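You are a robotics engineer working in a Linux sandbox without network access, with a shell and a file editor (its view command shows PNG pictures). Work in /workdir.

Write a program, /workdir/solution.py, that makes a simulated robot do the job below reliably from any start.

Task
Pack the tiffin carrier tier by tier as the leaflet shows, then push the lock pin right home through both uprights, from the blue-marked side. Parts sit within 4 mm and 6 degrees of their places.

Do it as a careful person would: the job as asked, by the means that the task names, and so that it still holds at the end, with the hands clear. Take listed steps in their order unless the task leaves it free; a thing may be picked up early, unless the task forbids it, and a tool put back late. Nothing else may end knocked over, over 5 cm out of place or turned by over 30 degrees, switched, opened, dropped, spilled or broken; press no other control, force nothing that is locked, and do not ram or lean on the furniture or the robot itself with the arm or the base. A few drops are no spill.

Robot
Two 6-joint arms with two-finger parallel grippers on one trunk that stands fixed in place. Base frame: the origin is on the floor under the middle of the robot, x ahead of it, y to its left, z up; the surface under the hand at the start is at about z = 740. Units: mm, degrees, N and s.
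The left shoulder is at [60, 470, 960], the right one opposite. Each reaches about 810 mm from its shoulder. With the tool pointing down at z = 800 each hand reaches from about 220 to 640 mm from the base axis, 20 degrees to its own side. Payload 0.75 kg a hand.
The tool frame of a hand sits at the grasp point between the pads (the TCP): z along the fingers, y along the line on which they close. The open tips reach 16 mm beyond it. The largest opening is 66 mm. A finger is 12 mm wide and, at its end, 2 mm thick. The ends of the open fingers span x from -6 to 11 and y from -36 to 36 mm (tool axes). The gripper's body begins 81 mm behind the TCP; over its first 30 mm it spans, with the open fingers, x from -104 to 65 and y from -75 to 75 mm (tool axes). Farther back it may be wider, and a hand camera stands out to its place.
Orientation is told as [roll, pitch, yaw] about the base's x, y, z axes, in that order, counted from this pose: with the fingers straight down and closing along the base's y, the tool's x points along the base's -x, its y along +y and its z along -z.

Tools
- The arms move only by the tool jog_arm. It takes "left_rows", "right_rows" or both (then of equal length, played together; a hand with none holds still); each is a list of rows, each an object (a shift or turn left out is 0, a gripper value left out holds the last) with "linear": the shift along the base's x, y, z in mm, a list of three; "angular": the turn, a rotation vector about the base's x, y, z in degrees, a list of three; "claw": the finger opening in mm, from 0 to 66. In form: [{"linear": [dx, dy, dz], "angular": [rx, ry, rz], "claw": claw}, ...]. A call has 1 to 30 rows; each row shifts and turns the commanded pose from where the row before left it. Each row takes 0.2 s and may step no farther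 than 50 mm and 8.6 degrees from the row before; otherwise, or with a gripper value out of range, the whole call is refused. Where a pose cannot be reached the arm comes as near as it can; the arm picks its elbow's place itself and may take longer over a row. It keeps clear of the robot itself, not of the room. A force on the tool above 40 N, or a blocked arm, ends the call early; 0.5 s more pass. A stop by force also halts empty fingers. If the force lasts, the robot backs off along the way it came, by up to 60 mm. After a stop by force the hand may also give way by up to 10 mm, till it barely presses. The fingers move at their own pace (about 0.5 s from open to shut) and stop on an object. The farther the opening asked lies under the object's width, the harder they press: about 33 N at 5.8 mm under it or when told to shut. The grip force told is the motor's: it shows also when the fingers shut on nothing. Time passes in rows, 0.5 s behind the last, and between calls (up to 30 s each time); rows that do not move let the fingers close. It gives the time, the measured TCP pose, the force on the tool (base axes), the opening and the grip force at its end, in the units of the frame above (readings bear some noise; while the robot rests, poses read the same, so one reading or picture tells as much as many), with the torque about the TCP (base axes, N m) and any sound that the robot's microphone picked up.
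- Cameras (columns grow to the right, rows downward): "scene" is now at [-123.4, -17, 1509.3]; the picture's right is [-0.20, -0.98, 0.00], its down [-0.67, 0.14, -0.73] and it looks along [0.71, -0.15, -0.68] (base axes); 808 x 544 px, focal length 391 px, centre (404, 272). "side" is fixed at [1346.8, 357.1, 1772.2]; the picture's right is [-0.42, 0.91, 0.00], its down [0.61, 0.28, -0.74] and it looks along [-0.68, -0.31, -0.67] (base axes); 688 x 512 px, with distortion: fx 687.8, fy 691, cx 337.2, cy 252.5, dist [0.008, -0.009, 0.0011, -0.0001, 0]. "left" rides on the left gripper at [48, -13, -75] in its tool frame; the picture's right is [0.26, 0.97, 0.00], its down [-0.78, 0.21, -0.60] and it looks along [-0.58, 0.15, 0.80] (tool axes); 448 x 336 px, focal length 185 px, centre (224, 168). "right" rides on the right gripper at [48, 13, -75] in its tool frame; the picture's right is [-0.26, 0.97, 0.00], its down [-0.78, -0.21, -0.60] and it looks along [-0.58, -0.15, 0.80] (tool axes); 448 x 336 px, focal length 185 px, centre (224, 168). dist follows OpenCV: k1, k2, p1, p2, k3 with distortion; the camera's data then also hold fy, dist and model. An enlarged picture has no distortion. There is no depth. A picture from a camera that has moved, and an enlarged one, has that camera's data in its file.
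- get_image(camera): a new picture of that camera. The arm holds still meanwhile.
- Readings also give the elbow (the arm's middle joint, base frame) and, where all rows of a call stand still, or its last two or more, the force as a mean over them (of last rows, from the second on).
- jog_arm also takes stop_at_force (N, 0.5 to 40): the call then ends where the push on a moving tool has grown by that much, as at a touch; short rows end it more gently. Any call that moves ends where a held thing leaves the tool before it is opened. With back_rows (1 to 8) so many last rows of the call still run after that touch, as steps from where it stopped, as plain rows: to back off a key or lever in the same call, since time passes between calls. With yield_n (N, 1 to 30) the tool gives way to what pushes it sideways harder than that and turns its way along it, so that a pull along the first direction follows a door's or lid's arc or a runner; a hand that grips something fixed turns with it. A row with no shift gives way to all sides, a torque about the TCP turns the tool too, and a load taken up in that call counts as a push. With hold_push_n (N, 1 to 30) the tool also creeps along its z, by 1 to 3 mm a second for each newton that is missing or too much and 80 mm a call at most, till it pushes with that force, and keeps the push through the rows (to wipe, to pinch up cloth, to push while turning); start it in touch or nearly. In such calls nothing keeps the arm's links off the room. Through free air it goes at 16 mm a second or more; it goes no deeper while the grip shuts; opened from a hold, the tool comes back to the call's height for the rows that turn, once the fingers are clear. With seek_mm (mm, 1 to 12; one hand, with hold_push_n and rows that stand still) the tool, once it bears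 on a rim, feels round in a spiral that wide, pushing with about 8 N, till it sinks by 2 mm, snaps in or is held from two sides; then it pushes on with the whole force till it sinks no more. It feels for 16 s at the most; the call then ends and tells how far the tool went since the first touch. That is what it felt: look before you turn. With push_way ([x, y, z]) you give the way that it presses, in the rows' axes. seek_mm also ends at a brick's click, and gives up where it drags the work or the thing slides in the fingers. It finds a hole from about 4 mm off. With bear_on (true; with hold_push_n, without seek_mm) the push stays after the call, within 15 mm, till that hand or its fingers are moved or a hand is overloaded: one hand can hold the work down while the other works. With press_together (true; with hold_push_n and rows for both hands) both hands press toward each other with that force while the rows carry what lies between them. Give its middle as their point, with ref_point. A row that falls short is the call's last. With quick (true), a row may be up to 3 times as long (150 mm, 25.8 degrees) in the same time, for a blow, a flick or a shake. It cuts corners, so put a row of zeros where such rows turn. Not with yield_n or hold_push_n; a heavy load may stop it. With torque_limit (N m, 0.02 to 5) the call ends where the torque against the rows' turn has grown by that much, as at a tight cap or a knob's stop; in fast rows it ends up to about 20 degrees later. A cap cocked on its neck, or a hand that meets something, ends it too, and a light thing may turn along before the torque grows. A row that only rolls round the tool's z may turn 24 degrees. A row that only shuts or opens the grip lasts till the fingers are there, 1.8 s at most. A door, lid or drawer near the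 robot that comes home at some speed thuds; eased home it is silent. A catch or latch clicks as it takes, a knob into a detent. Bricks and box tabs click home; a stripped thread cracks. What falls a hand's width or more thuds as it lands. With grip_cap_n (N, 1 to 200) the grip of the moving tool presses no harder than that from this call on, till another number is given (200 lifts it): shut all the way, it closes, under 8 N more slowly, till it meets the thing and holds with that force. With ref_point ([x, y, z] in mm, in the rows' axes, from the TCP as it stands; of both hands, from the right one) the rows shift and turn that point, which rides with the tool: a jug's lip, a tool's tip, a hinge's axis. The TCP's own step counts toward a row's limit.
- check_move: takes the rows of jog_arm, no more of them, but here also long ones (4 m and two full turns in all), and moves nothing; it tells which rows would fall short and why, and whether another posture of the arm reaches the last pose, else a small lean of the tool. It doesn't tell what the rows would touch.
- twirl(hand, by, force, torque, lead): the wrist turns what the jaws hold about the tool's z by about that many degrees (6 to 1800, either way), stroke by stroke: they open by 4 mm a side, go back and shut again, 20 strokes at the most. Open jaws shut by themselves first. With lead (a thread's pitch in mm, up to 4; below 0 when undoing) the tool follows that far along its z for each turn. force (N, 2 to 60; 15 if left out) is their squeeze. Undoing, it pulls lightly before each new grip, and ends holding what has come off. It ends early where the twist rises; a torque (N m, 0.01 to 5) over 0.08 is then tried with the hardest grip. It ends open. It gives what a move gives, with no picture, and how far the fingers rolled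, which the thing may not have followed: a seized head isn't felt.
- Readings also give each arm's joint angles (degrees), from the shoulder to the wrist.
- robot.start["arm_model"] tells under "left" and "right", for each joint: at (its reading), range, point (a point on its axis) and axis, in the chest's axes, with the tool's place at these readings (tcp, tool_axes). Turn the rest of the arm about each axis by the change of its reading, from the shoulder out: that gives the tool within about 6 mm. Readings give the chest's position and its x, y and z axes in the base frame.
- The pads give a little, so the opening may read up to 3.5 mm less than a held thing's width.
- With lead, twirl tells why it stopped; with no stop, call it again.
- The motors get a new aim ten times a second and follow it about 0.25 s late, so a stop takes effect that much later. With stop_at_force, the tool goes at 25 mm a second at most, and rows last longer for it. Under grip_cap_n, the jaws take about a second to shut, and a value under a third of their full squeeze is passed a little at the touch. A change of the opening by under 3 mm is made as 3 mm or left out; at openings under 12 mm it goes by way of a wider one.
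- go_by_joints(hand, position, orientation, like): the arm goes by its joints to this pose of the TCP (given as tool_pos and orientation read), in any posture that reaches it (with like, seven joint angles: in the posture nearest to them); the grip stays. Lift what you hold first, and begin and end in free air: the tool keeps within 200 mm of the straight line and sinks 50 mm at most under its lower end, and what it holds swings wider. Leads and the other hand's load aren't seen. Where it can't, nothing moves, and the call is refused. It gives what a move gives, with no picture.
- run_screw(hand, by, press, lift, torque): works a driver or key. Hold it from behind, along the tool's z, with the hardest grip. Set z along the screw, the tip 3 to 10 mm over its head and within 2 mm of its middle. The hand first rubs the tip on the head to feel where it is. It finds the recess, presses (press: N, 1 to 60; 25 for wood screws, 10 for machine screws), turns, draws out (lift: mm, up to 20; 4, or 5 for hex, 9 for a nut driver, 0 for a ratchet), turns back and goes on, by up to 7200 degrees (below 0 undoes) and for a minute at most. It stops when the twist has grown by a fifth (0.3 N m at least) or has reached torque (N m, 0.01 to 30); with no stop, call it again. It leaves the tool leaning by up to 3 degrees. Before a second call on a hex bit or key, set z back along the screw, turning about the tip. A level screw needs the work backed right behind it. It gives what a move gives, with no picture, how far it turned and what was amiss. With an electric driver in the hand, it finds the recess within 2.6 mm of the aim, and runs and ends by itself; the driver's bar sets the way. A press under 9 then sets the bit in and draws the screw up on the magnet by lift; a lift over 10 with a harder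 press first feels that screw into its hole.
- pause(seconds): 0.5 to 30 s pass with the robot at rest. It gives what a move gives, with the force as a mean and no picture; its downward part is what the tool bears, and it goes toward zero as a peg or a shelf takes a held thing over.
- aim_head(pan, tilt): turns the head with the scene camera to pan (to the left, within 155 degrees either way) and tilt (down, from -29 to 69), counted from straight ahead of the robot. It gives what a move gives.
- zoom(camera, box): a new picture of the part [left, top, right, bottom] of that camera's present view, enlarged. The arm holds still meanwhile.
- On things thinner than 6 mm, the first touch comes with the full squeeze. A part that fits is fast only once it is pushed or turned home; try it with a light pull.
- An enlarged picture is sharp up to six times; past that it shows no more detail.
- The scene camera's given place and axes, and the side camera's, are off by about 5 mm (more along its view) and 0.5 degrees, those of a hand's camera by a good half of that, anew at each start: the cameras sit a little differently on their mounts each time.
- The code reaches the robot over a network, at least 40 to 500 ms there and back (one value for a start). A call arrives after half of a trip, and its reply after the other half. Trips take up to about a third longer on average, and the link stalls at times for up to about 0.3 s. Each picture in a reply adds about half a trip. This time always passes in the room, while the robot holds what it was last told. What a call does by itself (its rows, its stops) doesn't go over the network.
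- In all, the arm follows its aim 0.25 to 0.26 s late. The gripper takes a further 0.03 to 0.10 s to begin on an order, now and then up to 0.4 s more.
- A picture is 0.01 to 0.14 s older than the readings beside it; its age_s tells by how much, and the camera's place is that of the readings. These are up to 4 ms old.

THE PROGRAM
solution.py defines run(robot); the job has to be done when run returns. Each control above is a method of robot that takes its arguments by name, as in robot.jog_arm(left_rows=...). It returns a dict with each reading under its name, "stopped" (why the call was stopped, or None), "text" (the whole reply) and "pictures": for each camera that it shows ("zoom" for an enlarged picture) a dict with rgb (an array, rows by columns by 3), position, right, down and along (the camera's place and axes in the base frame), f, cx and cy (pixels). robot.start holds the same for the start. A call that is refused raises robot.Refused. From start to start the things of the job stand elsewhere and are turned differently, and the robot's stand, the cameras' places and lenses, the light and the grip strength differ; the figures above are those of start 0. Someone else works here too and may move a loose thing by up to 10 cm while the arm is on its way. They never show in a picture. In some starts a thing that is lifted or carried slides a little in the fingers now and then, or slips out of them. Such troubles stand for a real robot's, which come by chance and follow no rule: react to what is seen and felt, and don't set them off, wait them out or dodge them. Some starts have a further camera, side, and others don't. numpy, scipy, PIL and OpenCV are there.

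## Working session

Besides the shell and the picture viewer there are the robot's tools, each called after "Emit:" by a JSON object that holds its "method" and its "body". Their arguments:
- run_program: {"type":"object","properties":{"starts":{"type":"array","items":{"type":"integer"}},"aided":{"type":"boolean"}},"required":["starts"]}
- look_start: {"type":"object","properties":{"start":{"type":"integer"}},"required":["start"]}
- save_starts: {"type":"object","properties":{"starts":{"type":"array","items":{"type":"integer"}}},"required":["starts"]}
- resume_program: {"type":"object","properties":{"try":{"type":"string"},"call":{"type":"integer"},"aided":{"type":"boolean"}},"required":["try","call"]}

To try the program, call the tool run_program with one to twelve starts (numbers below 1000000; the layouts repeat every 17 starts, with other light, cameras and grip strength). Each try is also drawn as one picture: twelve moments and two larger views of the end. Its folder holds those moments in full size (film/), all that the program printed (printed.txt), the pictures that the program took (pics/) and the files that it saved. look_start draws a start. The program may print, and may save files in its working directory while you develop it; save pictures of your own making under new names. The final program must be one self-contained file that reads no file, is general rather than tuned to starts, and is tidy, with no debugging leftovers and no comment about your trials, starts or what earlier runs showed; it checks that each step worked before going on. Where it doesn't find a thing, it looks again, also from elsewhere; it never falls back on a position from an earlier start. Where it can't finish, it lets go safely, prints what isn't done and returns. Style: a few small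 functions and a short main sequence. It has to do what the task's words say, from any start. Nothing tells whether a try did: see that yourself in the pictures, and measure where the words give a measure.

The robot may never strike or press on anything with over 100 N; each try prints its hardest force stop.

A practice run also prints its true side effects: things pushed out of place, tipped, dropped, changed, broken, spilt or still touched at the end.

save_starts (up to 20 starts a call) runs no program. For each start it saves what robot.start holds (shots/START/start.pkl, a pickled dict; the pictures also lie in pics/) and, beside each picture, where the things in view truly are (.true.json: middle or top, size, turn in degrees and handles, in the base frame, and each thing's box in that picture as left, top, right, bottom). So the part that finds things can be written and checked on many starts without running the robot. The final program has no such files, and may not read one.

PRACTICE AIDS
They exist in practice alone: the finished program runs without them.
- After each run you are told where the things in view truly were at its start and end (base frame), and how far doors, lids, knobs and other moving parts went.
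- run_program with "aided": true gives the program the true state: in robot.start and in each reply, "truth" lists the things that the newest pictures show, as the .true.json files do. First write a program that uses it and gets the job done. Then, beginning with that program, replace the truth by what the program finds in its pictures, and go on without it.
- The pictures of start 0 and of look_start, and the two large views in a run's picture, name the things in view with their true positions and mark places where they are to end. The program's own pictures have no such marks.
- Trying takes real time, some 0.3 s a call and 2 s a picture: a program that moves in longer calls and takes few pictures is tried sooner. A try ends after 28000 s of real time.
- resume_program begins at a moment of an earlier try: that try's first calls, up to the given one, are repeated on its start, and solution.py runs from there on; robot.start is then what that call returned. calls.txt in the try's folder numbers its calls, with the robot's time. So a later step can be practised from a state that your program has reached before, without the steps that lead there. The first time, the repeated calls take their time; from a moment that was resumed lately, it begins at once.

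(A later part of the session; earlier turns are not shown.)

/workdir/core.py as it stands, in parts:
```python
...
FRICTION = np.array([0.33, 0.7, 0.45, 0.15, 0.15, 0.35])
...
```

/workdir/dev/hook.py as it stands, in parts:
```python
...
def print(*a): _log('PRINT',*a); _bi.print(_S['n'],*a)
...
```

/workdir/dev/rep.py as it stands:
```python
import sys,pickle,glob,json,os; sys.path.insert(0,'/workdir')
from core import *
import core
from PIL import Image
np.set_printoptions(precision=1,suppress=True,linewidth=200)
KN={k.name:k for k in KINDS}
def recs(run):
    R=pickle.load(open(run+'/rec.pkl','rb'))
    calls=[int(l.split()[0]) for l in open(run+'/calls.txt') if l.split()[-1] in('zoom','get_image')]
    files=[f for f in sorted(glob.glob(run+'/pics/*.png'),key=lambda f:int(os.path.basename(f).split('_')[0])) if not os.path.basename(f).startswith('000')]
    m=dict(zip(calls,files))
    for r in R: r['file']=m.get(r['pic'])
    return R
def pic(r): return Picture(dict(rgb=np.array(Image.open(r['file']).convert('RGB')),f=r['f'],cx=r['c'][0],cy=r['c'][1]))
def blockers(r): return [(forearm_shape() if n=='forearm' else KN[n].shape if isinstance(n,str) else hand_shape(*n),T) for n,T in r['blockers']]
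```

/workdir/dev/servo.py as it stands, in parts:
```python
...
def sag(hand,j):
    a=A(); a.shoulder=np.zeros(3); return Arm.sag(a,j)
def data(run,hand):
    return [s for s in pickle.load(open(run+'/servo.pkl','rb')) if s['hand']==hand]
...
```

View /tmp/a.png

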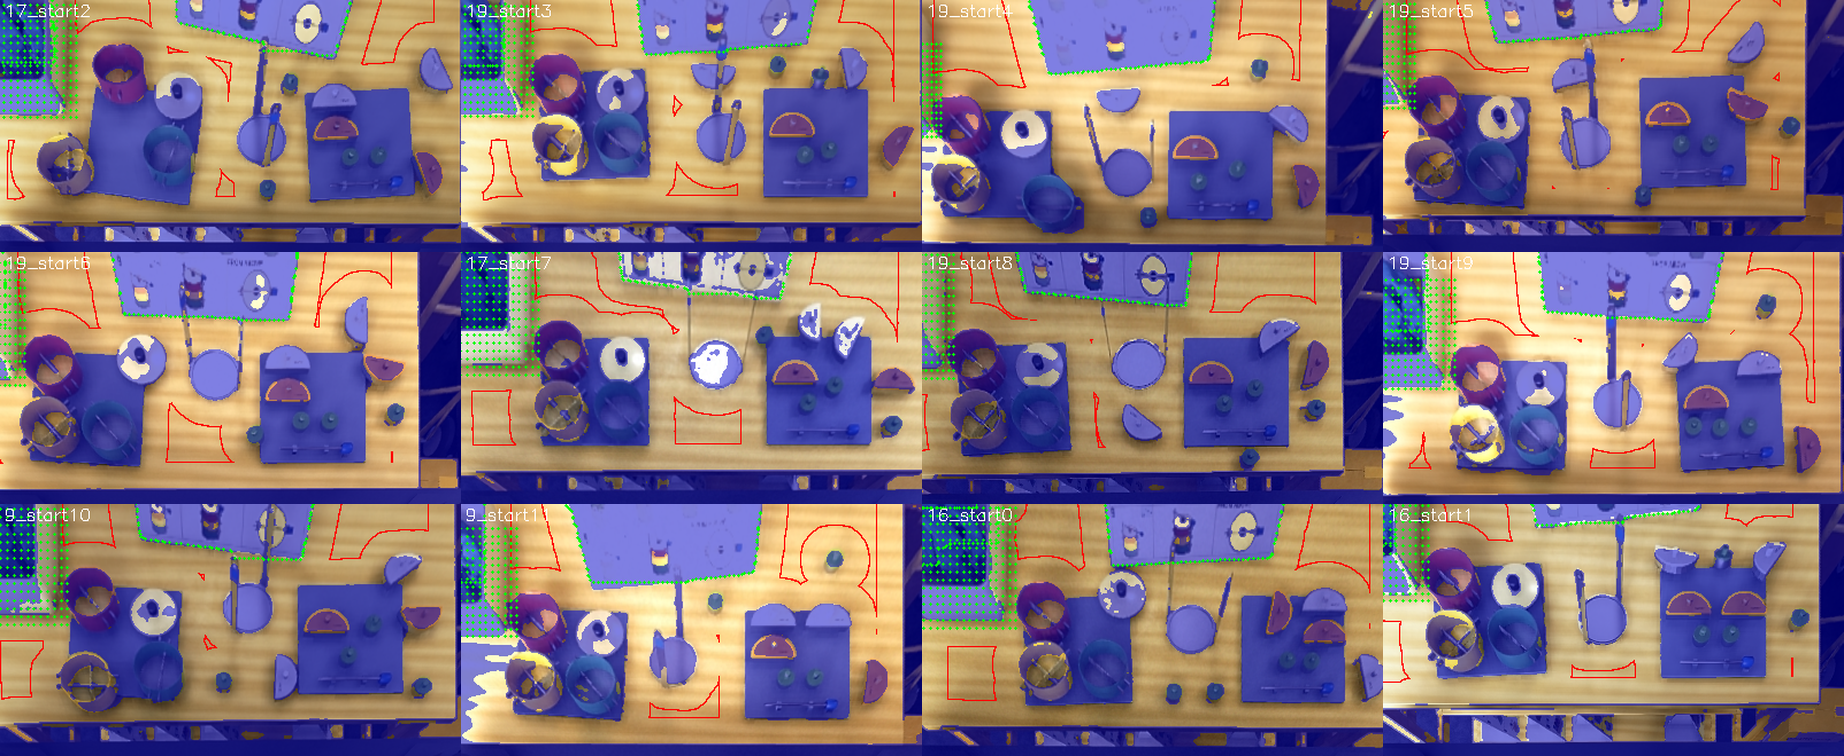

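Emit:
{"method": "run_program", "body": {"starts": [4,5,6,10,12,13,14,15], "aided": true}}

```text
start 4: the program ran to its end; ended at 1460 s after 828 calls; force stops 0; side effects: none; picture: runs/021_start4/film.png
truly, at the start (base frame, mm): tiffin frame middle [405.0, 74.0, 829.0], turned -103.0 degrees; green tier middle [304.0, 262.0, 772.0], turned -85.0 degrees; rice box middle [581.0, 95.0, 757.0], turned 94.0 degrees; rice box middle [531.0, -347.0, 761.0], turned -123.0 degrees; yellow tier middle [352.0, 483.0, 773.0], turned -45.0 degrees; chutney pot middle [283.0, 15.0, 757.0], turned -102.0 degrees; chutney pot middle [367.0, -111.0, 766.0], turned -137.0 degrees; chutney pot middle [399.0, -209.0, 766.0], turned 36.0 degrees; chutney pot middle [666.0, -265.0, 757.0], turned 12.0 degrees; red tier middle [498.0, 483.0, 773.0], turned 45.0 degrees; curry box middle [454.0, -101.0, 766.0], turned -90.0 degrees; curry box middle [370.0, -391.0, 757.0], turned -166.0 degrees; tiffin lid middle [498.0, 337.0, 762.0], turned -90.0 degrees; lock pin middle [313.0, -172.0, 761.0], turned 92.0 degrees; tier board middle [425.0, 410.0, 744.0], turned -90.0 degrees; pot board middle [425.0, -170.0, 750.0], turned -90.0 degrees
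truly, at the end (base frame, mm): tiffin frame middle [297.0, 42.0, 829.0], turned -102.0 degrees; green tier middle [297.0, 42.0, 768.0], turned -102.0 degrees; rice box middle [269.0, 48.0, 767.0], turned 78.0 degrees; rice box middle [327.0, 36.0, 767.0], turned -104.0 degrees; yellow tier middle [297.0, 42.0, 811.0], turned -102.0 degrees; chutney pot middle [316.0, 14.0, 810.0], turned -129.0 degrees; chutney pot middle [326.0, 60.0, 810.0], turned -135.0 degrees; chutney pot middle [277.0, 69.0, 810.0], turned 111.0 degrees; chutney pot middle [269.0, 23.0, 810.0], turned -44.0 degrees; red tier middle [297.0, 42.0, 854.0], turned -102.0 degrees; curry box middle [327.0, 37.0, 853.0], turned -100.0 degrees; curry box middle [268.0, 48.0, 853.0], turned 79.0 degrees; tiffin lid middle [297.0, 42.0, 886.0], turned -133.0 degrees; lock pin middle [296.0, 37.0, 903.0], turned -129.0 degrees; tier board middle [425.0, 410.0, 744.0], turned -90.0 degrees
225 Looking again: the rice box is not seated
828 The carrier is packed and locked.

start 5: the program ran to its end; ended at 1117 s after 713 calls; force stops 0; side effects: none; picture: runs/021_start5/film.png
truly, at the start (base frame, mm): tiffin frame middle [457.0, 74.0, 829.0], turned -19.0 degrees; green tier middle [360.0, 295.0, 773.0], turned 42.0 degrees; rice box middle [623.0, 105.0, 757.0], turned -74.0 degrees; rice box middle [689.0, -343.0, 757.0], turned 141.0 degrees; yellow tier middle [368.0, 440.0, 773.0], turned -48.0 degrees; chutney pot middle [316.0, -75.0, 757.0], turned -37.0 degrees; chutney pot middle [435.0, -169.0, 766.0], turned -88.0 degrees; chutney pot middle [437.0, -241.0, 766.0], turned -88.0 degrees; chutney pot middle [490.0, -448.0, 757.0], turned 171.0 degrees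; red tier middle [514.0, 432.0, 773.0], turned 42.0 degrees; curry box middle [512.0, -133.0, 766.0], turned -89.0 degrees; curry box middle [528.0, -328.0, 766.0], turned 66.0 degrees; tiffin lid middle [506.0, 286.0, 762.0], turned -93.0 degrees; lock pin middle [372.0, -208.0, 761.0], turned 94.0 degrees; pot board middle [484.0, -203.0, 750.0], turned -88.0 degrees; tier board middle [437.0, 363.0, 744.0], turned -93.0 degrees
truly, at the end (base frame, mm): tiffin frame middle [343.0, -4.0, 829.0], turned -120.0 degrees; green tier middle [344.0, -5.0, 768.0], turned -120.0 degrees; rice box middle [319.0, 10.0, 767.0], turned 60.0 degrees; rice box middle [369.0, -20.0, 767.0], turned -120.0 degrees; yellow tier middle [344.0, -4.0, 811.0], turned -119.0 degrees; chutney pot middle [353.0, -37.0, 810.0], turned -22.0 degrees; chutney pot middle [311.0, -12.0, 810.0], turned 92.0 degrees; chutney pot middle [336.0, 29.0, 810.0], turned -27.0 degrees; chutney pot middle [377.0, 5.0, 810.0], turned -159.0 degrees; red tier middle [344.0, -4.0, 854.0], turned -120.0 degrees; curry box middle [369.0, -19.0, 853.0], turned -120.0 degrees; curry box middle [320.0, 10.0, 853.0], turned 60.0 degrees; tiffin lid middle [345.0, -4.0, 886.0], turned -138.0 degrees; lock pin middle [341.0, -9.0, 903.0], turned -142.0 degrees
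671 Looking again: the lock pin cannot be lined up
713 The carrier is packed and locked.

start 6: the program ran to its end; ended at 1532 s after 755 calls; force stops 0; side effects: none; picture: runs/021_start6/film.png
truly, at the start (base frame, mm): tiffin frame middle [512.0, 30.0, 829.0], turned 62.0 degrees; green tier middle [347.0, 286.0, 773.0], turned 42.0 degrees; rice box middle [534.0, -151.0, 766.0], turned -90.0 degrees; rice box middle [636.0, -326.0, 757.0], turned 0.0 degrees; yellow tier middle [355.0, 431.0, 773.0], turned -48.0 degrees; chutney pot middle [346.0, -71.0, 762.0], turned 166.0 degrees; chutney pot middle [377.0, -184.0, 766.0], turned -90.0 degrees; chutney pot middle [377.0, -256.0, 766.0], turned -90.0 degrees; chutney pot middle [403.0, -426.0, 757.0], turned 97.0 degrees; red tier middle [501.0, 423.0, 773.0], turned 42.0 degrees; curry box middle [454.0, -151.0, 766.0], turned -90.0 degrees; curry box middle [508.0, -393.0, 763.0], turned 84.0 degrees; tiffin lid middle [542.0, 215.0, 762.0], turned -107.0 degrees; lock pin middle [313.0, -222.0, 761.0], turned 93.0 degrees; pot board middle [425.0, -220.0, 750.0], turned -90.0 degrees; tier board middle [424.0, 354.0, 744.0], turned -93.0 degrees
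truly, at the end (base frame, mm): tiffin frame middle [312.0, 23.0, 829.0], turned -89.0 degrees; green tier middle [312.0, 23.0, 768.0], turned -88.0 degrees; rice box middle [342.0, 24.0, 767.0], turned -88.0 degrees; rice box middle [283.0, 22.0, 767.0], turned 92.0 degrees; yellow tier middle [312.0, 23.0, 811.0], turned -89.0 degrees; chutney pot middle [288.0, -1.0, 810.0], turned 93.0 degrees; chutney pot middle [288.0, 45.0, 810.0], turned -12.0 degrees; chutney pot middle [337.0, 48.0, 810.0], turned -59.0 degrees; chutney pot middle [336.0, -2.0, 810.0], turned -6.0 degrees; red tier middle [313.0, 23.0, 854.0], turned -89.0 degrees; curry box middle [343.0, 25.0, 853.0], turned -89.0 degrees; curry box middle [283.0, 24.0, 853.0], turned 91.0 degrees; tiffin lid middle [313.0, 23.0, 886.0], turned -106.0 degrees; lock pin middle [313.0, 17.0, 903.0], turned -179.0 degrees
328 Looking again: the chutney pot is not under the hand
535 Looking again: the right arm was stopped: stopped in row 6 (right hand): the held thing left the tool; the commanded pose is now the measured one
662 Looking again: the lock pin cannot be lined up
755 The carrier is packed and locked.

start 10: the program ran to its end; ended at 1254 s after 823 calls; force stops 0; side effects: none; picture: runs/021_start10/film.png
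truly, at the start (base frame, mm): tiffin frame middle [560.0, -58.0, 829.0], turned 146.0 degrees; green tier middle [376.0, 165.0, 773.0], turned 169.0 degrees; rice box middle [370.0, -151.0, 757.0], turned 177.0 degrees; rice box middle [645.0, -438.0, 762.0], turned -51.0 degrees; yellow tier middle [349.0, 342.0, 773.0], turned 89.0 degrees; chutney pot middle [363.0, 8.0, 757.0], turned -20.0 degrees; chutney pot middle [417.0, -306.0, 766.0], turned 178.0 degrees; chutney pot middle [495.0, -369.0, 766.0], turned 1.0 degrees; chutney pot middle [344.0, -498.0, 757.0], turned 127.0 degrees; red tier middle [554.0, 330.0, 773.0], turned 40.0 degrees; curry box middle [504.0, -251.0, 766.0], turned -90.0 degrees; curry box middle [512.0, -494.0, 762.0], turned 96.0 degrees; tiffin lid middle [540.0, 185.0, 762.0], turned -95.0 degrees; lock pin middle [363.0, -322.0, 761.0], turned 91.0 degrees; pot board middle [475.0, -320.0, 750.0], turned -90.0 degrees; tier board middle [475.0, 265.0, 744.0], turned -95.0 degrees
truly, at the end (base frame, mm): tiffin frame middle [355.0, -35.0, 829.0], turned -121.0 degrees; green tier middle [356.0, -36.0, 768.0], turned 59.0 degrees; rice box middle [381.0, -50.0, 767.0], turned -121.0 degrees; rice box middle [331.0, -22.0, 767.0], turned 59.0 degrees; yellow tier middle [356.0, -35.0, 811.0], turned -121.0 degrees; chutney pot middle [363.0, -67.0, 810.0], turned -111.0 degrees; chutney pot middle [348.0, -1.0, 810.0], turned -122.0 degrees; chutney pot middle [388.0, -26.0, 810.0], turned 16.0 degrees; chutney pot middle [322.0, -43.0, 810.0], turned -71.0 degrees; red tier middle [357.0, -34.0, 854.0], turned -121.0 degrees; curry box middle [381.0, -50.0, 853.0], turned -122.0 degrees; curry box middle [331.0, -19.0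, 853.0], turned 59.0 degrees; tiffin lid middle [356.0, -35.0, 886.0], turned -126.0 degrees; lock pin middle [352.0, -39.0, 903.0], turned -115.0 degrees
352 Looking again: the left arm was stopped: stopped in row 5 (left hand): the held thing left the tool; the commanded pose is now the measured one
616 Looking again: the right arm was stopped: stopped in row 9 (right hand): the held thing left the tool; the commanded pose is now the measured one
636 Looking again: the right arm was stopped: stopped in row 6 (right hand): the held thing left the tool; the commanded pose is now the measured one
823 The carrier is packed and locked.

start 12: the program ran to its end; ended at 1495 s after 756 calls; force stops 0; side effects: none; picture: runs/021_start12/film.png
truly, at the start (base frame, mm): tiffin frame middle [552.0, 115.0, 829.0], turned 178.0 degrees; green tier middle [388.0, 299.0, 773.0], turned -100.0 degrees; rice box middle [417.0, -23.0, 765.0], turned 93.0 degrees; rice box middle [637.0, -304.0, 763.0], turned -22.0 degrees; yellow tier middle [397.0, 548.0, 773.0], turned -86.0 degrees; chutney pot middle [419.0, 120.0, 757.0], turned -89.0 degrees; chutney pot middle [427.0, -134.0, 766.0], turned -90.0 degrees; chutney pot middle [427.0, -206.0, 766.0], turned -90.0 degrees; chutney pot middle [453.0, -389.0, 757.0], turned 29.0 degrees; red tier middle [589.0, 478.0, 773.0], turned 41.0 degrees; curry box middle [504.0, -101.0, 766.0], turned -90.0 degrees; curry box middle [504.0, -239.0, 766.0], turned -90.0 degrees; tiffin lid middle [578.0, 332.0, 762.0], turned -94.0 degrees; lock pin middle [363.0, -172.0, 761.0], turned 95.0 degrees; pot board middle [475.0, -170.0, 750.0], turned -90.0 degrees; tier board middle [511.0, 411.0,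 744.0], turned -94.0 degrees
truly, at the end (base frame, mm): tiffin frame middle [350.0, 36.0, 829.0], turned -119.0 degrees; green tier middle [351.0, 36.0, 768.0], turned -119.0 degrees; rice box middle [325.0, 51.0, 767.0], turned 61.0 degrees; rice box middle [377.0, 23.0, 767.0], turned -119.0 degrees; yellow tier middle [350.0, 37.0, 811.0], turned 61.0 degrees; chutney pot middle [360.0, 5.0, 810.0], turned -13.0 degrees; chutney pot middle [383.0, 47.0, 810.0], turned -104.0 degrees; chutney pot middle [318.0, 28.0, 810.0], turned 106.0 degrees; chutney pot middle [341.0, 70.0, 810.0], turned 105.0 degrees; red tier middle [351.0, 36.0, 854.0], turned -119.0 degrees; curry box middle [325.0, 52.0, 853.0], turned 61.0 degrees; curry box middle [377.0, 22.0, 853.0], turned -119.0 degrees; tiffin lid middle [350.0, 37.0, 886.0], turned -109.0 degrees; lock pin middle [348.0, 31.0, 903.0], turned -153.0 degrees
284 Looking again: the rice box is not seated
458 Looking again: the chutney pot is not under the hand
756 The carrier is packed and locked.

start 13: the program ran to its end; ended at 1153 s after 679 calls; force stops 0; side effects: none; picture: runs/021_start13/film.png
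truly, at the start (base frame, mm): tiffin frame middle [461.0, 28.0, 829.0], turned -63.0 degrees; green tier middle [352.0, 237.0, 773.0], turned 45.0 degrees; rice box middle [566.0, -240.0, 766.0], turned -160.0 degrees; rice box middle [589.0, -359.0, 764.0], turned 176.0 degrees; yellow tier middle [352.0, 383.0, 773.0], turned -45.0 degrees; chutney pot middle [245.0, -249.0, 757.0], turned -11.0 degrees; chutney pot middle [377.0, -234.0, 766.0], turned -90.0 degrees; chutney pot middle [394.0, -312.0, 766.0], turned -180.0 degrees; chutney pot middle [332.0, -140.0, 766.0], turned -22.0 degrees; red tier middle [498.0, 383.0, 773.0], turned 45.0 degrees; curry box middle [454.0, -201.0, 766.0], turned -90.0 degrees; curry box middle [454.0, -339.0, 766.0], turned -90.0 degrees; tiffin lid middle [498.0, 237.0, 762.0], turned -90.0 degrees; lock pin middle [313.0, -272.0, 761.0], turned 92.0 degrees; tier board middle [425.0, 310.0, 744.0], turned -90.0 degrees; pot board middle [425.0, -270.0, 750.0], turned -90.0 degrees
truly, at the end (base frame, mm): tiffin frame middle [324.0, -21.0, 829.0], turned -105.0 degrees; green tier middle [325.0, -21.0, 768.0], turned -105.0 degrees; rice box middle [297.0, -13.0, 767.0], turned 75.0 degrees; rice box middle [354.0, -28.0, 767.0], turned -104.0 degrees; yellow tier middle [325.0, -21.0, 811.0], turned -105.0 degrees; chutney pot middle [295.0, -38.0, 810.0], turned -23.0 degrees; chutney pot middle [356.0, -5.0, 810.0], turned -73.0 degrees; chutney pot middle [307.0, 8.0, 810.0], turned -99.0 degrees; chutney pot middle [342.0, -50.0, 810.0], turned -156.0 degrees; red tier middle [325.0, -21.0, 854.0], turned -105.0 degrees; curry box middle [296.0, -14.0, 853.0], turned 75.0 degrees; curry box middle [353.0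, -30.0, 853.0], turned -105.0 degrees; tiffin lid middle [325.0, -22.0, 886.0], turned -134.0 degrees; lock pin middle [323.0, -27.0, 903.0], turned -126.0 degrees
113 Looking again: the right arm was stopped: stopped in row 7 (right hand): the held thing left the tool; the commanded pose is now the measured one
140 Looking again: the right arm was stopped: stopped in row 6 (right hand): the held thing left the tool; the commanded pose is now the measured one
679 The carrier is packed and locked.

start 14: the program ran to its end; ended at 1246 s after 759 calls; force stops 0; side effects: none; picture: runs/021_start14/film.png
truly, at the start (base frame, mm): tiffin frame middle [540.0, 52.0, 829.0], turned 91.0 degrees; green tier middle [399.0, 305.0, 773.0], turned 39.0 degrees; rice box middle [596.0, -146.0, 766.0], turned -90.0 degrees; rice box middle [597.0, -284.0, 766.0], turned -89.0 degrees; yellow tier middle [415.0, 450.0, 773.0], turned -51.0 degrees; chutney pot middle [328.0, 121.0, 757.0], turned -121.0 degrees; chutney pot middle [439.0, -180.0, 766.0], turned -89.0 degrees; chutney pot middle [439.0, -252.0, 766.0], turned -89.0 degrees; chutney pot middle [685.0, -284.0, 757.0], turned -174.0 degrees; red tier middle [560.0, 434.0, 773.0], turned 39.0 degrees; curry box middle [516.0, -147.0, 766.0], turned -89.0 degrees; curry box middle [392.0, -425.0, 757.0], turned -146.0 degrees; tiffin lid middle [544.0, 289.0, 762.0], turned -96.0 degrees; lock pin middle [375.0, -219.0, 761.0], turned 93.0 degrees; pot board middle [487.0, -216.0, 750.0], turned -89.0 degrees
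truly, at the end (base frame, mm): tiffin frame middle [348.0, -8.0, 829.0], turned -120.0 degrees; green tier middle [348.0, -8.0, 768.0], turned -121.0 degrees; rice box middle [374.0, -22.0, 767.0], turned -120.0 degrees; rice box middle [323.0, 9.0, 767.0], turned 58.0 degrees; yellow tier middle [348.0, -8.0, 811.0], turned -120.0 degrees; chutney pot middle [357.0, -41.0, 810.0], turned -124.0 degrees; chutney pot middle [340.0, 24.0, 810.0], turned -44.0 degrees; chutney pot middle [382.0, 1.0, 810.0], turned -86.0 degrees; chutney pot middle [315.0, -17.0, 810.0], turned 22.0 degrees; red tier middle [349.0, -8.0, 854.0], turned -120.0 degrees; curry box middle [324.0, 6.0, 853.0], turned 60.0 degrees; curry box middle [374.0, -23.0, 853.0], turned -120.0 degrees; tiffin lid middle [349.0, -7.0, 886.0], turned -141.0 degrees; lock pin middle [345.0, -13.0, 903.0], turned -170.0 degrees
26 Looking again: the frame is not under the hand
507 Looking again: the chutney pot is not under the hand
759 The carrier is packed and locked.

start 15: the program ran to its end; ended at 1072 s after 646 calls; force stops 0; side effects: none; picture: runs/021_start15/film.png
truly, at the start (base frame, mm): tiffin frame middle [440.0, 72.0, 829.0], turned 88.0 degrees; green tier middle [333.0, 275.0, 773.0], turned 48.0 degrees; rice box middle [562.0, -82.0, 766.0], turned -173.0 degrees; rice box middle [554.0, -368.0, 765.0], turned 79.0 degrees; yellow tier middle [264.0, 469.0, 773.0], turned -83.0 degrees; chutney pot middle [358.0, -401.0, 757.0], turned 15.0 degrees; chutney pot middle [377.0, -184.0, 766.0], turned -90.0 degrees; chutney pot middle [377.0, -256.0, 766.0], turned -90.0 degrees; chutney pot middle [274.0, -350.0, 763.0], turned 86.0 degrees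; red tier middle [470.0, 429.0, 773.0], turned 48.0 degrees; curry box middle [454.0, -151.0, 766.0], turned -90.0 degrees; curry box middle [454.0, -289.0, 766.0], turned -90.0 degrees; tiffin lid middle [479.0, 283.0, 762.0], turned -87.0 degrees; lock pin middle [313.0, -222.0, 761.0], turned 93.0 degrees; tier board middle [402.0, 352.0, 744.0], turned -87.0 degrees; pot board middle [425.0, -220.0, 750.0], turned -90.0 degrees
truly, at the end (base frame, mm): tiffin frame middle [307.0, 27.0, 829.0], turned -105.0 degrees; green tier middle [308.0, 28.0, 768.0], turned -105.0 degrees; rice box middle [337.0, 19.0, 767.0], turned -105.0 degrees; rice box middle [280.0, 35.0, 767.0], turned 75.0 degrees; yellow tier middle [308.0, 27.0, 811.0], turned 75.0 degrees; chutney pot middle [278.0, 9.0, 810.0], turned 165.0 degrees; chutney pot middle [337.0, 44.0, 810.0], turned -90.0 degrees; chutney pot middle [291.0, 55.0, 810.0], turned -29.0 degrees; chutney pot middle [325.0, -3.0, 810.0], turned 161.0 degrees; red tier middle [308.0, 27.0, 854.0], turned -105.0 degrees; curry box middle [337.0, 19.0, 853.0], turned -106.0 degrees; curry box middle [280.0, 35.0, 853.0], turned 75.0 degrees; tiffin lid middle [307.0, 26.0, 886.0], turned -131.0 degrees; lock pin middle [306.0, 21.0, 903.0], turned -143.0 degrees
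587 Looking again: the lock pin cannot be lined up
646 The carrier is packed and locked.
```

```bash
cd /workdir; ls runs/021_start4 | grep -v "^o0\|^cell"; python3 dev/acc.py 021; for a in "5 655 671" "6 648 662" "15 572 587"; do set -- $a; echo "== $1"; awk -v a=$2 -v b=$3 '$1>=a && $1<=b' runs/021_start$1/log.txt | grep "move\|LINE\|PRINT\|seated\|PLAN" | cut -c1-160 | tail -9; done
```

```text
calls.txt
film
film.png
log.txt
pics
printed.txt
rec.pkl
servo.pkl
solution.py
021_start12 rice box False [-1.3  2.3  1.1  4.  -0.4  0.4] true worst 1.5
021_start12 chutney pot True [-0.8  0.5  0.6 -0.2  0.1 -0.1] true worst 83.9
021_start4 rice box False [ 1.  -3.3  0.2 -1.2  0.9 -5.9] true worst 2.6
green tier   n=8 true mean 1.1 max 1.4 | est mean 0.8 max 1.2 | z mean 1.0 sd 0.6
rice box     n=18 true mean 1.5 max 2.6 | est mean 1.1 max 3.4 | z mean 1.0 sd 0.5
yellow tier  n=8 true mean 0.5 max 1.0 | est mean 0.6 max 1.1 | z mean 0.8 sd 0.6
chutney pot  n=32 true mean 4.4 max 83.9 | est mean 0.9 max 2.1 | z mean 0.7 sd 0.3
red tier     n=8 true mean 0.9 max 2.0 | est mean 0.5 max 1.0 | z mean 0.8 sd 0.2
curry box    n=16 true mean 1.5 max 2.1 | est mean 0.9 max 1.7 | z mean 0.7 sd 0.3
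lid          n=8 true mean 1.1 max 2.0 | est mean 0.6 max 1.4 | z mean 0.9 sd 0.5
lock pin     n=8 true mean 0.7 max 1.0 | est mean 0.7 max 1.1 | z mean -1.4 sd 0.5
== 5
660 1054  move right 1 to [ 226.  -219.4  917.3] miss [ 0.3 -0.3 -0.5] [0.1 0.2 0.2] q [ 58.  -4. 123.   0.  61.  -4.] F [-1.9, -3.8, 0.3] o 22.9
661 1055  move right 1 to [ 224.7 -219.1  918.7] miss [-1.   0.   0.8] [ 0.  -0.3 -0.1] q [ 58.  -4. 123.   0.  61.  -5.] F [5.6, 6.7, -0.7] o 22.9
662 1056  move right 1 to [ 225.1 -220.   915.4] miss [-0.6 -0.9 -2.5] [-0.3  0.6 -0.2] q [ 57.  -4. 123.   1.  61.  -5.] F [-4.9, -5.2, -2.4] o 22.9
663 1057  move right 1 to [ 226.8 -218.6  919.6] miss [1.1 0.5 1.7] [ 0.1 -0.4  0.3] q [ 58.  -4. 123.   0.  61.  -4.] F [1.0, -0.7, -6.9] o 22.9
666 1059  move right 1 to [ 225.6 -219.2  917.5] miss [-0.1 -0.2 -0.5] [-0.   0.2 -0.1] q [ 58.  -4. 123.   0.  61.  -5.] F [-2.7, -5.9, 0.1] o 22.9
667 1060  move right 1 to [ 225.2 -218.3  918.7] miss [-0.5  0.7  0.6] [-0.1 -0.1  0.4] q [ 58.  -4. 123.   0.  61.  -4.] F [4.1, 4.9, -2.1] o 22.9
668 1061  move right 1 to [ 226.5 -219.5  919.1] miss [ 0.8 -0.5  1.1] [ 0.2 -0.3 -0.2] q [ 58.  -4. 123.   0.  61.  -5.] F [1.7, 4.2, -2.2] o 22.9
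669 1063  move right 1 to [ 225.4 -219.9  916. ] miss [-0.3 -0.9 -2. ] [-0.   0.5  0.1] q [ 58.  -4. 123.   0.  61.  -5.] F [-4.8, -5.8, -2.0] o 22.9
671 1063 PRINT Looking again: the lock pin cannot be lined up
== 6
651 1380  move right 1 to [ 308.1 -239.6  919.1] miss [-0.8  0.  -1.1] [-0.2  0.6 -0.2] q [ 43.   2. 116.  -0.  61. -45.] F [-3.7, -5.6, -1.5] o 22.7
652 1382  move right 1 to [ 309.6 -239.2  921.6] miss [0.7 0.4 1.4] [ 0.2 -0.2 -0.2] q [ 43.   1. 116.   0.  60. -46.] F [6.4, 6.9, -1.3] o 22.7
653 1384  move right 1 to [ 307.9 -240.7  918.1] miss [-0.9 -1.1 -2.1] [-0.6  0.3  0.4] q [ 43.   2. 116.   0.  61. -46.] F [0.9, 1.3, 2.9] o 22.7
654 1385  move right 1 to [ 309.1 -238.3  922.7] miss [0.2 1.3 2.5] [ 0.6 -0.4 -0.4] q [ 43.   1. 116.   0.  60. -46.] F [-0.4, -0.5, -5.3] o 22.7
657 1389  move right 1 to [ 308.3 -239.6  919. ] miss [-0.1  0.  -1.3] [-0.3  0.3  0.4] q [ 43.   1. 116.   0.  61. -45.] F [-5.1, -4.4, -1.0] o 22.7
658 1390  move right 1 to [ 309.  -239.3  921.7] miss [0.5 0.3 1.5] [ 0.1 -0.3 -0. ] q [ 43.   1. 116.   0.  60. -46.] F [5.6, 6.7, -0.9] o 22.7
659 1392  move right 1 to [ 307.7 -240.8  916.5] miss [-0.8 -1.2 -3.8] [-0.1  0.3 -0. ] q [ 43.   1. 117.   0.  60. -45.] F [-0.3, -0.2, 0.9] o 22.7
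660 1393  move right 1 to [ 308.  -239.   923.7] miss [-0.4  0.6  3.5] [-0.  -0.3 -0.1] q [ 43.   1. 116.   0.  61. -46.] F [1.2, 1.5, -4.7] o 22.7
662 1393 PRINT Looking again: the lock pin cannot be lined up
== 15
576  991  move right 1 to [ 248.6 -208.6  916.8] miss [ 0.3  0.  -0.9] [0.1 0.2 0.5] q [ 56.  -0. 119.  -3.  62. -24.] F [-2.8, -4.3, -1.6] o 22.7
577  992  move right 1 to [ 247.3 -209.   919.3] miss [-1.  -0.3  1.5] [-0.1 -0.2 -0.2] q [ 55.  -1. 119.  -2.  62. -25.] F [3.8, 7.9, -2.6] o 22.7
578  994  move right 1 to [ 249.9 -208.7  915.3] miss [ 1.6 -0.1 -2.4] [-0.   0.3  0.2] q [ 55.   0. 119.  -3.  62. -25.] F [-5.7, -6.2, -2.4] o 22.7
579  995  move right 1 to [ 248.  -207.9  919. ] miss [-0.4  0.7  1.3] [ 0.2 -0.2 -0.2] q [ 56.  -1. 119.  -3.  62. -25.] F [5.8, 7.0, -2.0] o 22.7
582  997  move right 1 to [ 248.2 -209.2  916.4] miss [-0.1 -0.5 -1.3] [-0.2 -0.  -0. ] q [ 55.  -1. 119.  -2.  61. -25.] F [0.1, 2.3, 1.8] o 22.7
583  998  move right 1 to [ 248.7 -209.6  919.7] miss [ 0.4 -1.   2. ] [0.  0.1 0. ] q [ 55.  -1. 119.  -2.  62. -25.] F [-0.4, -1.0, -5.7] o 22.7
584 1000  move right 1 to [ 248.8 -209.3  915.5] miss [ 0.5 -0.7 -2.3] [0.1 0.2 0.2] q [ 55.  -0. 119.  -3.  61. -24.] F [1.2, 0.0, 2.0] o 22.7
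585 1001  move right 1 to [ 247.9 -208.7  920.9] miss [-0.4 -0.1  3.2] [ 0.  -0.2 -0.6] q [ 55.  -1. 119.  -2.  62. -25.] F [0.5, 1.1, -4.6] o 22.7
587 1001 PRINT Looking again: the lock pin cannot be lined up
```

```bash
cd /workdir; cat > /tmp/t.py <<'E'
import sys; sys.path.insert(0,'/workdir/dev')
from servo import *
SEQ=[]
for run in sorted(glob.glob('/workdir/runs/021_*')):
    for hand in('left','right'):
        D=data(run,hand); prev=None; S=[]
        for s in D:
            if prev is not None:
                dj=s['j1']-prev['j1']; sg=sag(0,s['j1'])
                restart=not s['way0'].any()
                ok=(np.sign(dj)==s['way1'])&(abs(dj)>0.05) if len(s['path'])<8 else abs(s['path'][-1]-s['path'][-5])>0.3
                if np.isfinite(s['aim']).all(): S.append((s['aim']-s['j1']+sg,s['way1'],ok&s['free'],norm(dj),sg,len(s['path']),restart,s['way1']!=s['way0']))
            prev=s
        if len(S)>10: SEQ.append(S)
def ev(gb=.6,gf=0,gbl=.6,gfl=0,kap=0,rev=False,F0=FRICTION):
    E=[];E1=[]
    for S in SEQ:
        t=np.zeros(6); F=F0.copy()
        for r,w,ok,d,sg,n,re,rv in S:
            if re: t[:]=0
            k=1+kap*(abs(sg)-[0,1,.5,0,0,0])*[0,1,1,0,0,0]
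            e=r-F*w*k-t
            if n<8: E.append(np.where(ok,e,np.nan))
            if n<2: E1.append(np.where(ok,e,np.nan))
            a,b=(gb,gf) if n<8 else (gbl,gfl)
            if rev: a,b=np.where(rv,a,gbl),np.where(rv,b,0)
            t+=a*e*ok; F=np.clip(F+b*e*w*ok,0,1.5)
    return np.array(E),np.array(E1)
def kf(q0=.05,q1=.01,R=.15,pf=.3,qf=.05,kap=0,F=FRICTION,cap=.5):
    E=[];E1=[]
    for S in SEQ:
        x=np.c_[np.zeros(6),F]; P=np.zeros((6,2,2)); P[:,0,0]=.3**2; P[:,1,1]=(pf*F)**2
        for r,w,ok,d,sg,n,re,dj in S:
            P[:,0,0]+=q0**2+min(q1*d,cap)**2+re; P[:,1,1]+=(qf*min(d,60)/60)**2
            h=np.c_[np.ones(6),w*(1+kap*(abs(sg)-[0,1,.5,0,0,0])*[0,1,1,0,0,0])]; e=r-(h*x).sum(1); Ph=(P@h[...,None])[...,0]; K=Ph/((h*Ph).sum(1)+R**2)[:,None]*ok[:,None]
            x+=K*e[:,None]; P-=K[:,:,None]*Ph[:,None,:]
            if n<8: E.append(np.where(ok,e,np.nan))
            if n<2: E1.append(np.where(ok,e,np.nan))
    return np.array(E),np.array(E1)
def sh(n,E): print(np.sqrt(np.nanmean(E[0]**2,0)),np.sqrt(np.nanmean(E[1]**2,0)),n)
for k in [{},dict(kap=.4),dict(gb=.35,gf=.35),dict(gb=.4,gf=.2),dict(gb=.4,gf=.2,kap=.4),dict(gb=.4,gf=.1,kap=.4),dict(gb=.35,gf=.25,kap=.4,rev=1),dict(gb=.45,gf=.15,kap=.4,gbl=.45,gfl=.15),dict(gb=.3,gf=.15,kap=.4,gbl=.8),dict(gb=.4,gf=.2,kap=.7)]: sh(k,ev(**k))
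for k in [{},dict(kap=.4),dict(kap=.4,qf=.1)]: sh(('kf',k),kf(**k))
E
python3 /tmp/t.py
```

```text
[0.15 0.24 0.35 0.25 0.31 0.3 ] [0.15 0.22 0.33 0.22 0.29 0.28] {}
[0.15 0.21 0.35 0.25 0.31 0.3 ] [0.15 0.2  0.33 0.22 0.29 0.28] {'kap': 0.4}
[0.15 0.25 0.39 0.25 0.32 0.29] [0.14 0.25 0.37 0.22 0.3  0.27] {'gb': 0.35, 'gf': 0.35}
[0.14 0.23 0.36 0.24 0.31 0.27] [0.13 0.22 0.34 0.21 0.28 0.25] {'gb': 0.4, 'gf': 0.2}
[0.14 0.22 0.36 0.24 0.31 0.27] [0.13 0.21 0.34 0.21 0.28 0.25] {'gb': 0.4, 'gf': 0.2, 'kap': 0.4}
[0.14 0.21 0.35 0.23 0.3  0.27] [0.12 0.19 0.33 0.2  0.27 0.24] {'gb': 0.4, 'gf': 0.1, 'kap': 0.4}
[0.14 0.21 0.36 0.24 0.3  0.28] [0.13 0.2  0.33 0.21 0.27 0.26] {'gb': 0.35, 'gf': 0.25, 'kap': 0.4, 'rev': 1}
[0.16 0.24 0.39 0.24 0.32 0.28] [0.15 0.25 0.37 0.21 0.29 0.25] {'gb': 0.45, 'gf': 0.15, 'kap': 0.4, 'gbl': 0.45, 'gfl': 0.15}
[0.14 0.21 0.36 0.24 0.31 0.27] [0.12 0.2  0.33 0.2  0.28 0.24] {'gb': 0.3, 'gf': 0.15, 'kap': 0.4, 'gbl': 0.8}
[0.14 0.21 0.37 0.24 0.31 0.27] [0.13 0.21 0.34 0.21 0.28 0.25] {'gb': 0.4, 'gf': 0.2, 'kap': 0.7}
[0.14 0.23 0.36 0.23 0.3  0.28] [0.13 0.22 0.32 0.19 0.27 0.24] ('kf', {})
[0.14 0.21 0.36 0.23 0.3  0.28] [0.13 0.19 0.32 0.19 0.27 0.24] ('kf', {'kap': 0.4})
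[0.15 0.22 0.37 0.24 0.31 0.28] [0.14 0.22 0.34 0.2  0.28 0.25] ('kf', {'kap': 0.4, 'qf': 0.1})
```

```bash
cd /workdir && ls && wc -l src/*.py && cat src/c_arm.py
```

```text
__pycache__
bak
build.sh
core.py
dev
mont.py
pics
runs
shots
solution.py
src
start0
tab.py
  328 src/a_geometry.py
  330 src/b_vision.py
  188 src/c_arm.py
  174 src/d_cell.py
  530 src/e_task.py
 1550 total


# ----------------------------------------------------------- arms and cameras

UPPER_ARM, FOREARM, WRIST = np.array([59.55, 0, 300]), 300.0, 199.7
FRICTION = np.array([0.33, 0.7, 0.45, 0.15, 0.15, 0.35])
FLEX = np.array([1.2, 1.2, 1.2, 0.3, 0.3, 0.3])


def links(shoulder, joints):
    """The frames of the upper arm, forearm and wrist, and of the tool."""
    upper = pose(*shoulder, rz=joints[0]) @ pose(ry=joints[1])
    fore = upper @ pose(*UPPER_ARM, ry=joints[2] - 90)
    wrist = fore @ pose(FOREARM, rx=joints[3]) @ pose(ry=joints[4])
    return upper, fore, wrist, wrist @ pose(rx=joints[5]) @ pose(WRIST, ry=90)


def joints_for(shoulder, tools):
    """The joint angles for one tool pose or many; not a number where out of reach."""
    x, y, z = np.moveaxis(tools[..., :3, 3] - WRIST * tools[..., :3, 2] - shoulder, -1, 0)
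    upper = norm(UPPER_ARM)
    with np.errstate(invalid='ignore'):
        bend = np.arccos((x * x + y * y + z * z - upper ** 2 - FOREARM ** 2) / (2 * upper * FOREARM))
    rise = np.arctan2(z, np.hypot(x, y)) + np.arctan2(FOREARM * np.sin(bend), upper + FOREARM * np.cos(bend))
    swing, pitch, kink = np.arctan2(y, x), bend - rise, np.arctan2(UPPER_ARM[0], UPPER_ARM[2])
    fore = Rotation.from_euler('ZY', np.nan_to_num(np.stack([swing, pitch], -1)).reshape(-1, 2)).as_matrix()
    hand = np.swapaxes(fore.reshape(tools[..., :3, :3].shape), -1, -2) @ tools[..., :3, :3]
    return np.degrees(np.stack([swing, np.pi / 2 - kink - rise, bend + kink,
                                np.arctan2(hand[..., 1, 2], -hand[..., 2, 2]),
                                np.arccos(np.clip(hand[..., 0, 2], -1, 1)),
                                np.arctan2(hand[..., 0, 1], -hand[..., 0, 0])], -1))


def strain(joints, reserve=1.0):
    """How awkward a posture is; infinite near the joints' limits, a stretched elbow or a straight wrist."""
    low = np.array([-120, -80, 20, -110, 12, -173]) + reserve * np.array([0, 0, 14, 20, 10, 8])
    high = np.array([120, 68, 160, 110, 124, 173]) - reserve * np.array([0, 3, 10, 20, 6, 8])
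    _, _, elbow, fore, _, roll = np.moveaxis(joints, -1, 0)
    cost = (np.maximum(60 - elbow, 0) / 15) ** 2 + (fore / 45) ** 2 + (roll / 160) ** 4
    return np.where(((joints > low) & (joints < high)).all(-1), cost, np.inf)


class Camera:
    """The head camera, or the one that rides on an arm."""

    def __init__(self, name, data, belief, arm=None):
        self.name, self.belief, self.arm = name, belief, arm
        self.lens = Picture(data)
        self.mount = inv(arm.reading) @ camera_pose(data) if arm else camera_pose(data)
        belief.reset(self, (2, 2, 3, 0.25, 0.25, 0.25) if arm else (4, 4, 7, 0.4, 0.4, 0.4))

    def pose(self):
        frame = self.mount @ pose(*self.belief[self])
        return self.arm.pose() @ frame if self.arm else frame

    def keys(self):
        return [self] + (self.arm.keys() if self.arm else [])

    def zoom(self, robot, low, high):
        """An enlarged picture that covers this box of pixels as far as it is in view."""
        size = self.lens.size
        low, high = np.clip(low, 0, size), np.clip(high, 0, size)
        half = size / 2 * np.clip(((high - low) / size).max(), 1 / 6, 0.99)
        middle = np.clip((low + high) / 2, half, size - half)
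        box = np.r_[middle - half, middle + half].round(2).tolist()
        return Picture(robot.zoom(camera=self.name, box=box)['pictures']['zoom'])


class Arm:
    """An arm that is aimed past its sag and friction. Its poses are true ones, as far as they are known."""

    def __init__(self, hand, robot, belief):
        self.hand, self.robot, self.belief = hand, robot, belief
        self.side = 1 if hand == 'left' else -1
        self.shoulder = np.array(robot.start['chest position']) + (60, 470 * self.side, 0)
        self.base, self.offsets, self.flex = self.keys()
        belief.reset(self.base, (4, 4, 4, 0.4, 0.4, 0.4))
        belief.reset(self.offsets, (0.6, 0.6, 0.7, 2.2, 2.2, 2.2))
        belief.reset(self.flex, FLEX)
        self.read(robot.start)
        self.restart()
        self.camera = Camera(hand, robot.start['pictures'][hand], belief, self)
        self.calibrated, self.origin = False, None

    def keys(self):
        return [(self.hand, name) for name in ('base', 'offsets', 'flex')]

    def read(self, reply):
        tool = pose(*reply[self.hand + '_tool_pos'])
        tool[:3, :3] = Rotation.from_euler('xyz', reply[self.hand + '_orientation'], degrees=True).as_matrix()
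        self.reading, self.opening = tool @ DOWN, reply[self.hand + '_grip_width']
        slack = np.linspace(0, 1.5, 4)[:, None] * (self.shoulder - position(tool)) / 700
        options = joints_for(self.shoulder, poses(np.pad(slack, ((0, 0), (0, 3)))) @ self.reading)
        self.joints = options[np.isfinite(options).all(1).argmax()]

    def restart(self):
        """Take the robot's command to be the one that holds the arm where it is."""
        self.aim = links(self.shoulder, self.joints - self.sag(self.joints))[-1]
        self.way, self.trim = np.zeros(6), np.zeros(6)

    def sag(self, joints):
        upper, fore, wrist, tool = (frame[:3, :3] for frame in links(self.shoulder, joints))
        upper_load, fore_load, tool_load = np.cross([upper @ UPPER_ARM / 300, fore[:, 0], tool[:, 2]], (0, 0, -1))
        return np.array([0, upper[:, 1] @ (0.9 * upper_load + 0.62 * fore_load + 0.2 * tool_load),
                         fore[:, 1] @ (0.55 * fore_load + 0.2 * tool_load),
                         0.5 * fore[:, 0] @ tool_load, 0.35 * wrist[:, 1] @ tool_load, 0])

    def stand(self):
        return pose(*self.shoulder) @ pose(*self.belief[self.base])

    def pose_at(self, joints):
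        return self.stand() @ links(np.zeros(3), joints + self.belief[self.offsets])[-1] @ pose(*self.belief[self.flex])

    def pose(self):
        return self.pose_at(self.joints)

    def joints_at(self, tools):
        tools = inv(self.stand()) @ tools @ inv(pose(*self.belief[self.flex]))
        return joints_for(np.zeros(3), tools) - self.belief[self.offsets]

    def strain(self, tools, reserve=1.0):
        return strain(self.joints_at(tools), reserve)

    def within_reach(self, tool, reserve):
        """The tool pose, leaned towards the shoulder as far as need be."""
        x, y, _ = self.shoulder - position(tool)
        leans = poses(np.arange(40)[:, None] * np.array([0, 0, 0, -y, x, 0]) / np.hypot(x, y))
        leaned = pose(*position(tool)) @ leans @ pose(*-position(tool)) @ tool
        return leaned[np.isfinite(self.strain(leaned, reserve)).argmax()]

    def fingers(self):
        return hand_shape(round(self.opening), True)

    def shapes(self):
        """The gripper and the forearm, each with its pose."""
        return [(hand_shape(round(self.opening)), self.pose()), (forearm_shape(), links(self.shoulder, self.joints)[1])]

    def send(self, rows):
        for first in range(0, len(rows), 30):
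            reply = self.robot.jog_arm(**{self.hand + '_rows': rows[first:first + 30]})
            self.read(reply)
            if reply['stopped'] or 'short by' in reply['text']:
                self.read(self.robot.pause(seconds=0.5))
                self.restart()
                raise Trouble('the %s arm was stopped: %s' % (self.hand, reply['stopped'] or 'out of reach'))

    def follow(self, path, free=True):
        """Go through these postures, one to a row. In free air, learn from what is missed."""
        rows, last, start = [], self.joints, self.joints
        for joints in path:
            moved = abs(joints - last) > 0.06
            self.way, last = np.where(moved, np.sign(joints - last), self.way), np.where(moved, joints, last)
            aim = links(self.shoulder, joints - self.sag(joints) + FRICTION * self.way + self.trim)[-1]
            step = (twist(self.aim, aim).reshape(2, 3) @ self.aim[:3, :3].T)
            count = int(max(norm(step, axis=1) / (48, 8.3))) + 1
            rows += [{'linear': (step[0] / count).tolist(), 'angular': (step[1] / count).tolist()}] * count
            self.aim = aim
        self.send(rows + [{}, {}])
        if free:
            self.trim = np.clip(self.trim + 0.6 * (path[-1] - self.joints), -2, 2)
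        keep = np.exp(-norm(self.joints - start) / 60)
        self.belief.drift(self.flex, FLEX * np.sqrt(1 - keep ** 2), keep)

    def move(self, goal, step=10, free=True):
        """Take the tool straight to a pose; it leans where it could not get there otherwise."""
        path = self.joints_at(np.array([self.within_reach(tool, 0.2) for tool in between(self.pose(), goal, step)]))
        if np.isinf(strain(path[-1], reserve=0)) or not np.isfinite(path).all():
            raise Trouble('the %s arm cannot reach that far' % self.hand)
        self.follow(path, free)

    def miss(self, goal, points=np.zeros((1, 3)), way=np.zeros(3)):
        """How far these points of the tool frame are from their goal; along the way it counts little."""
        gaps = apply(self.pose(), points) - apply(goal, points)
        return norm(gaps - 0.65 * np.outer(gaps @ way, way), axis=1).max()

    def settle(self, goal, tolerance, points=np.zeros((1, 3)), way=np.zeros(3)):
        for _ in range(4):
            if self.miss(goal, points, way) > tolerance:
                self.move(goal, step=8)

    def claw(self, opening):
        self.send([{'claw': float(opening)}, {}, {}])


def joint_path(start, end):
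    """Postures a row apart, slowing down towards the end."""
    count = int(1.4 * (abs(end - start) / (3.5, 3, 4, 6, 6, 7)).max()) + 1
    return end + (start - end) * np.linspace(1, 0, count + 1)[1:, None] ** 1.4
```

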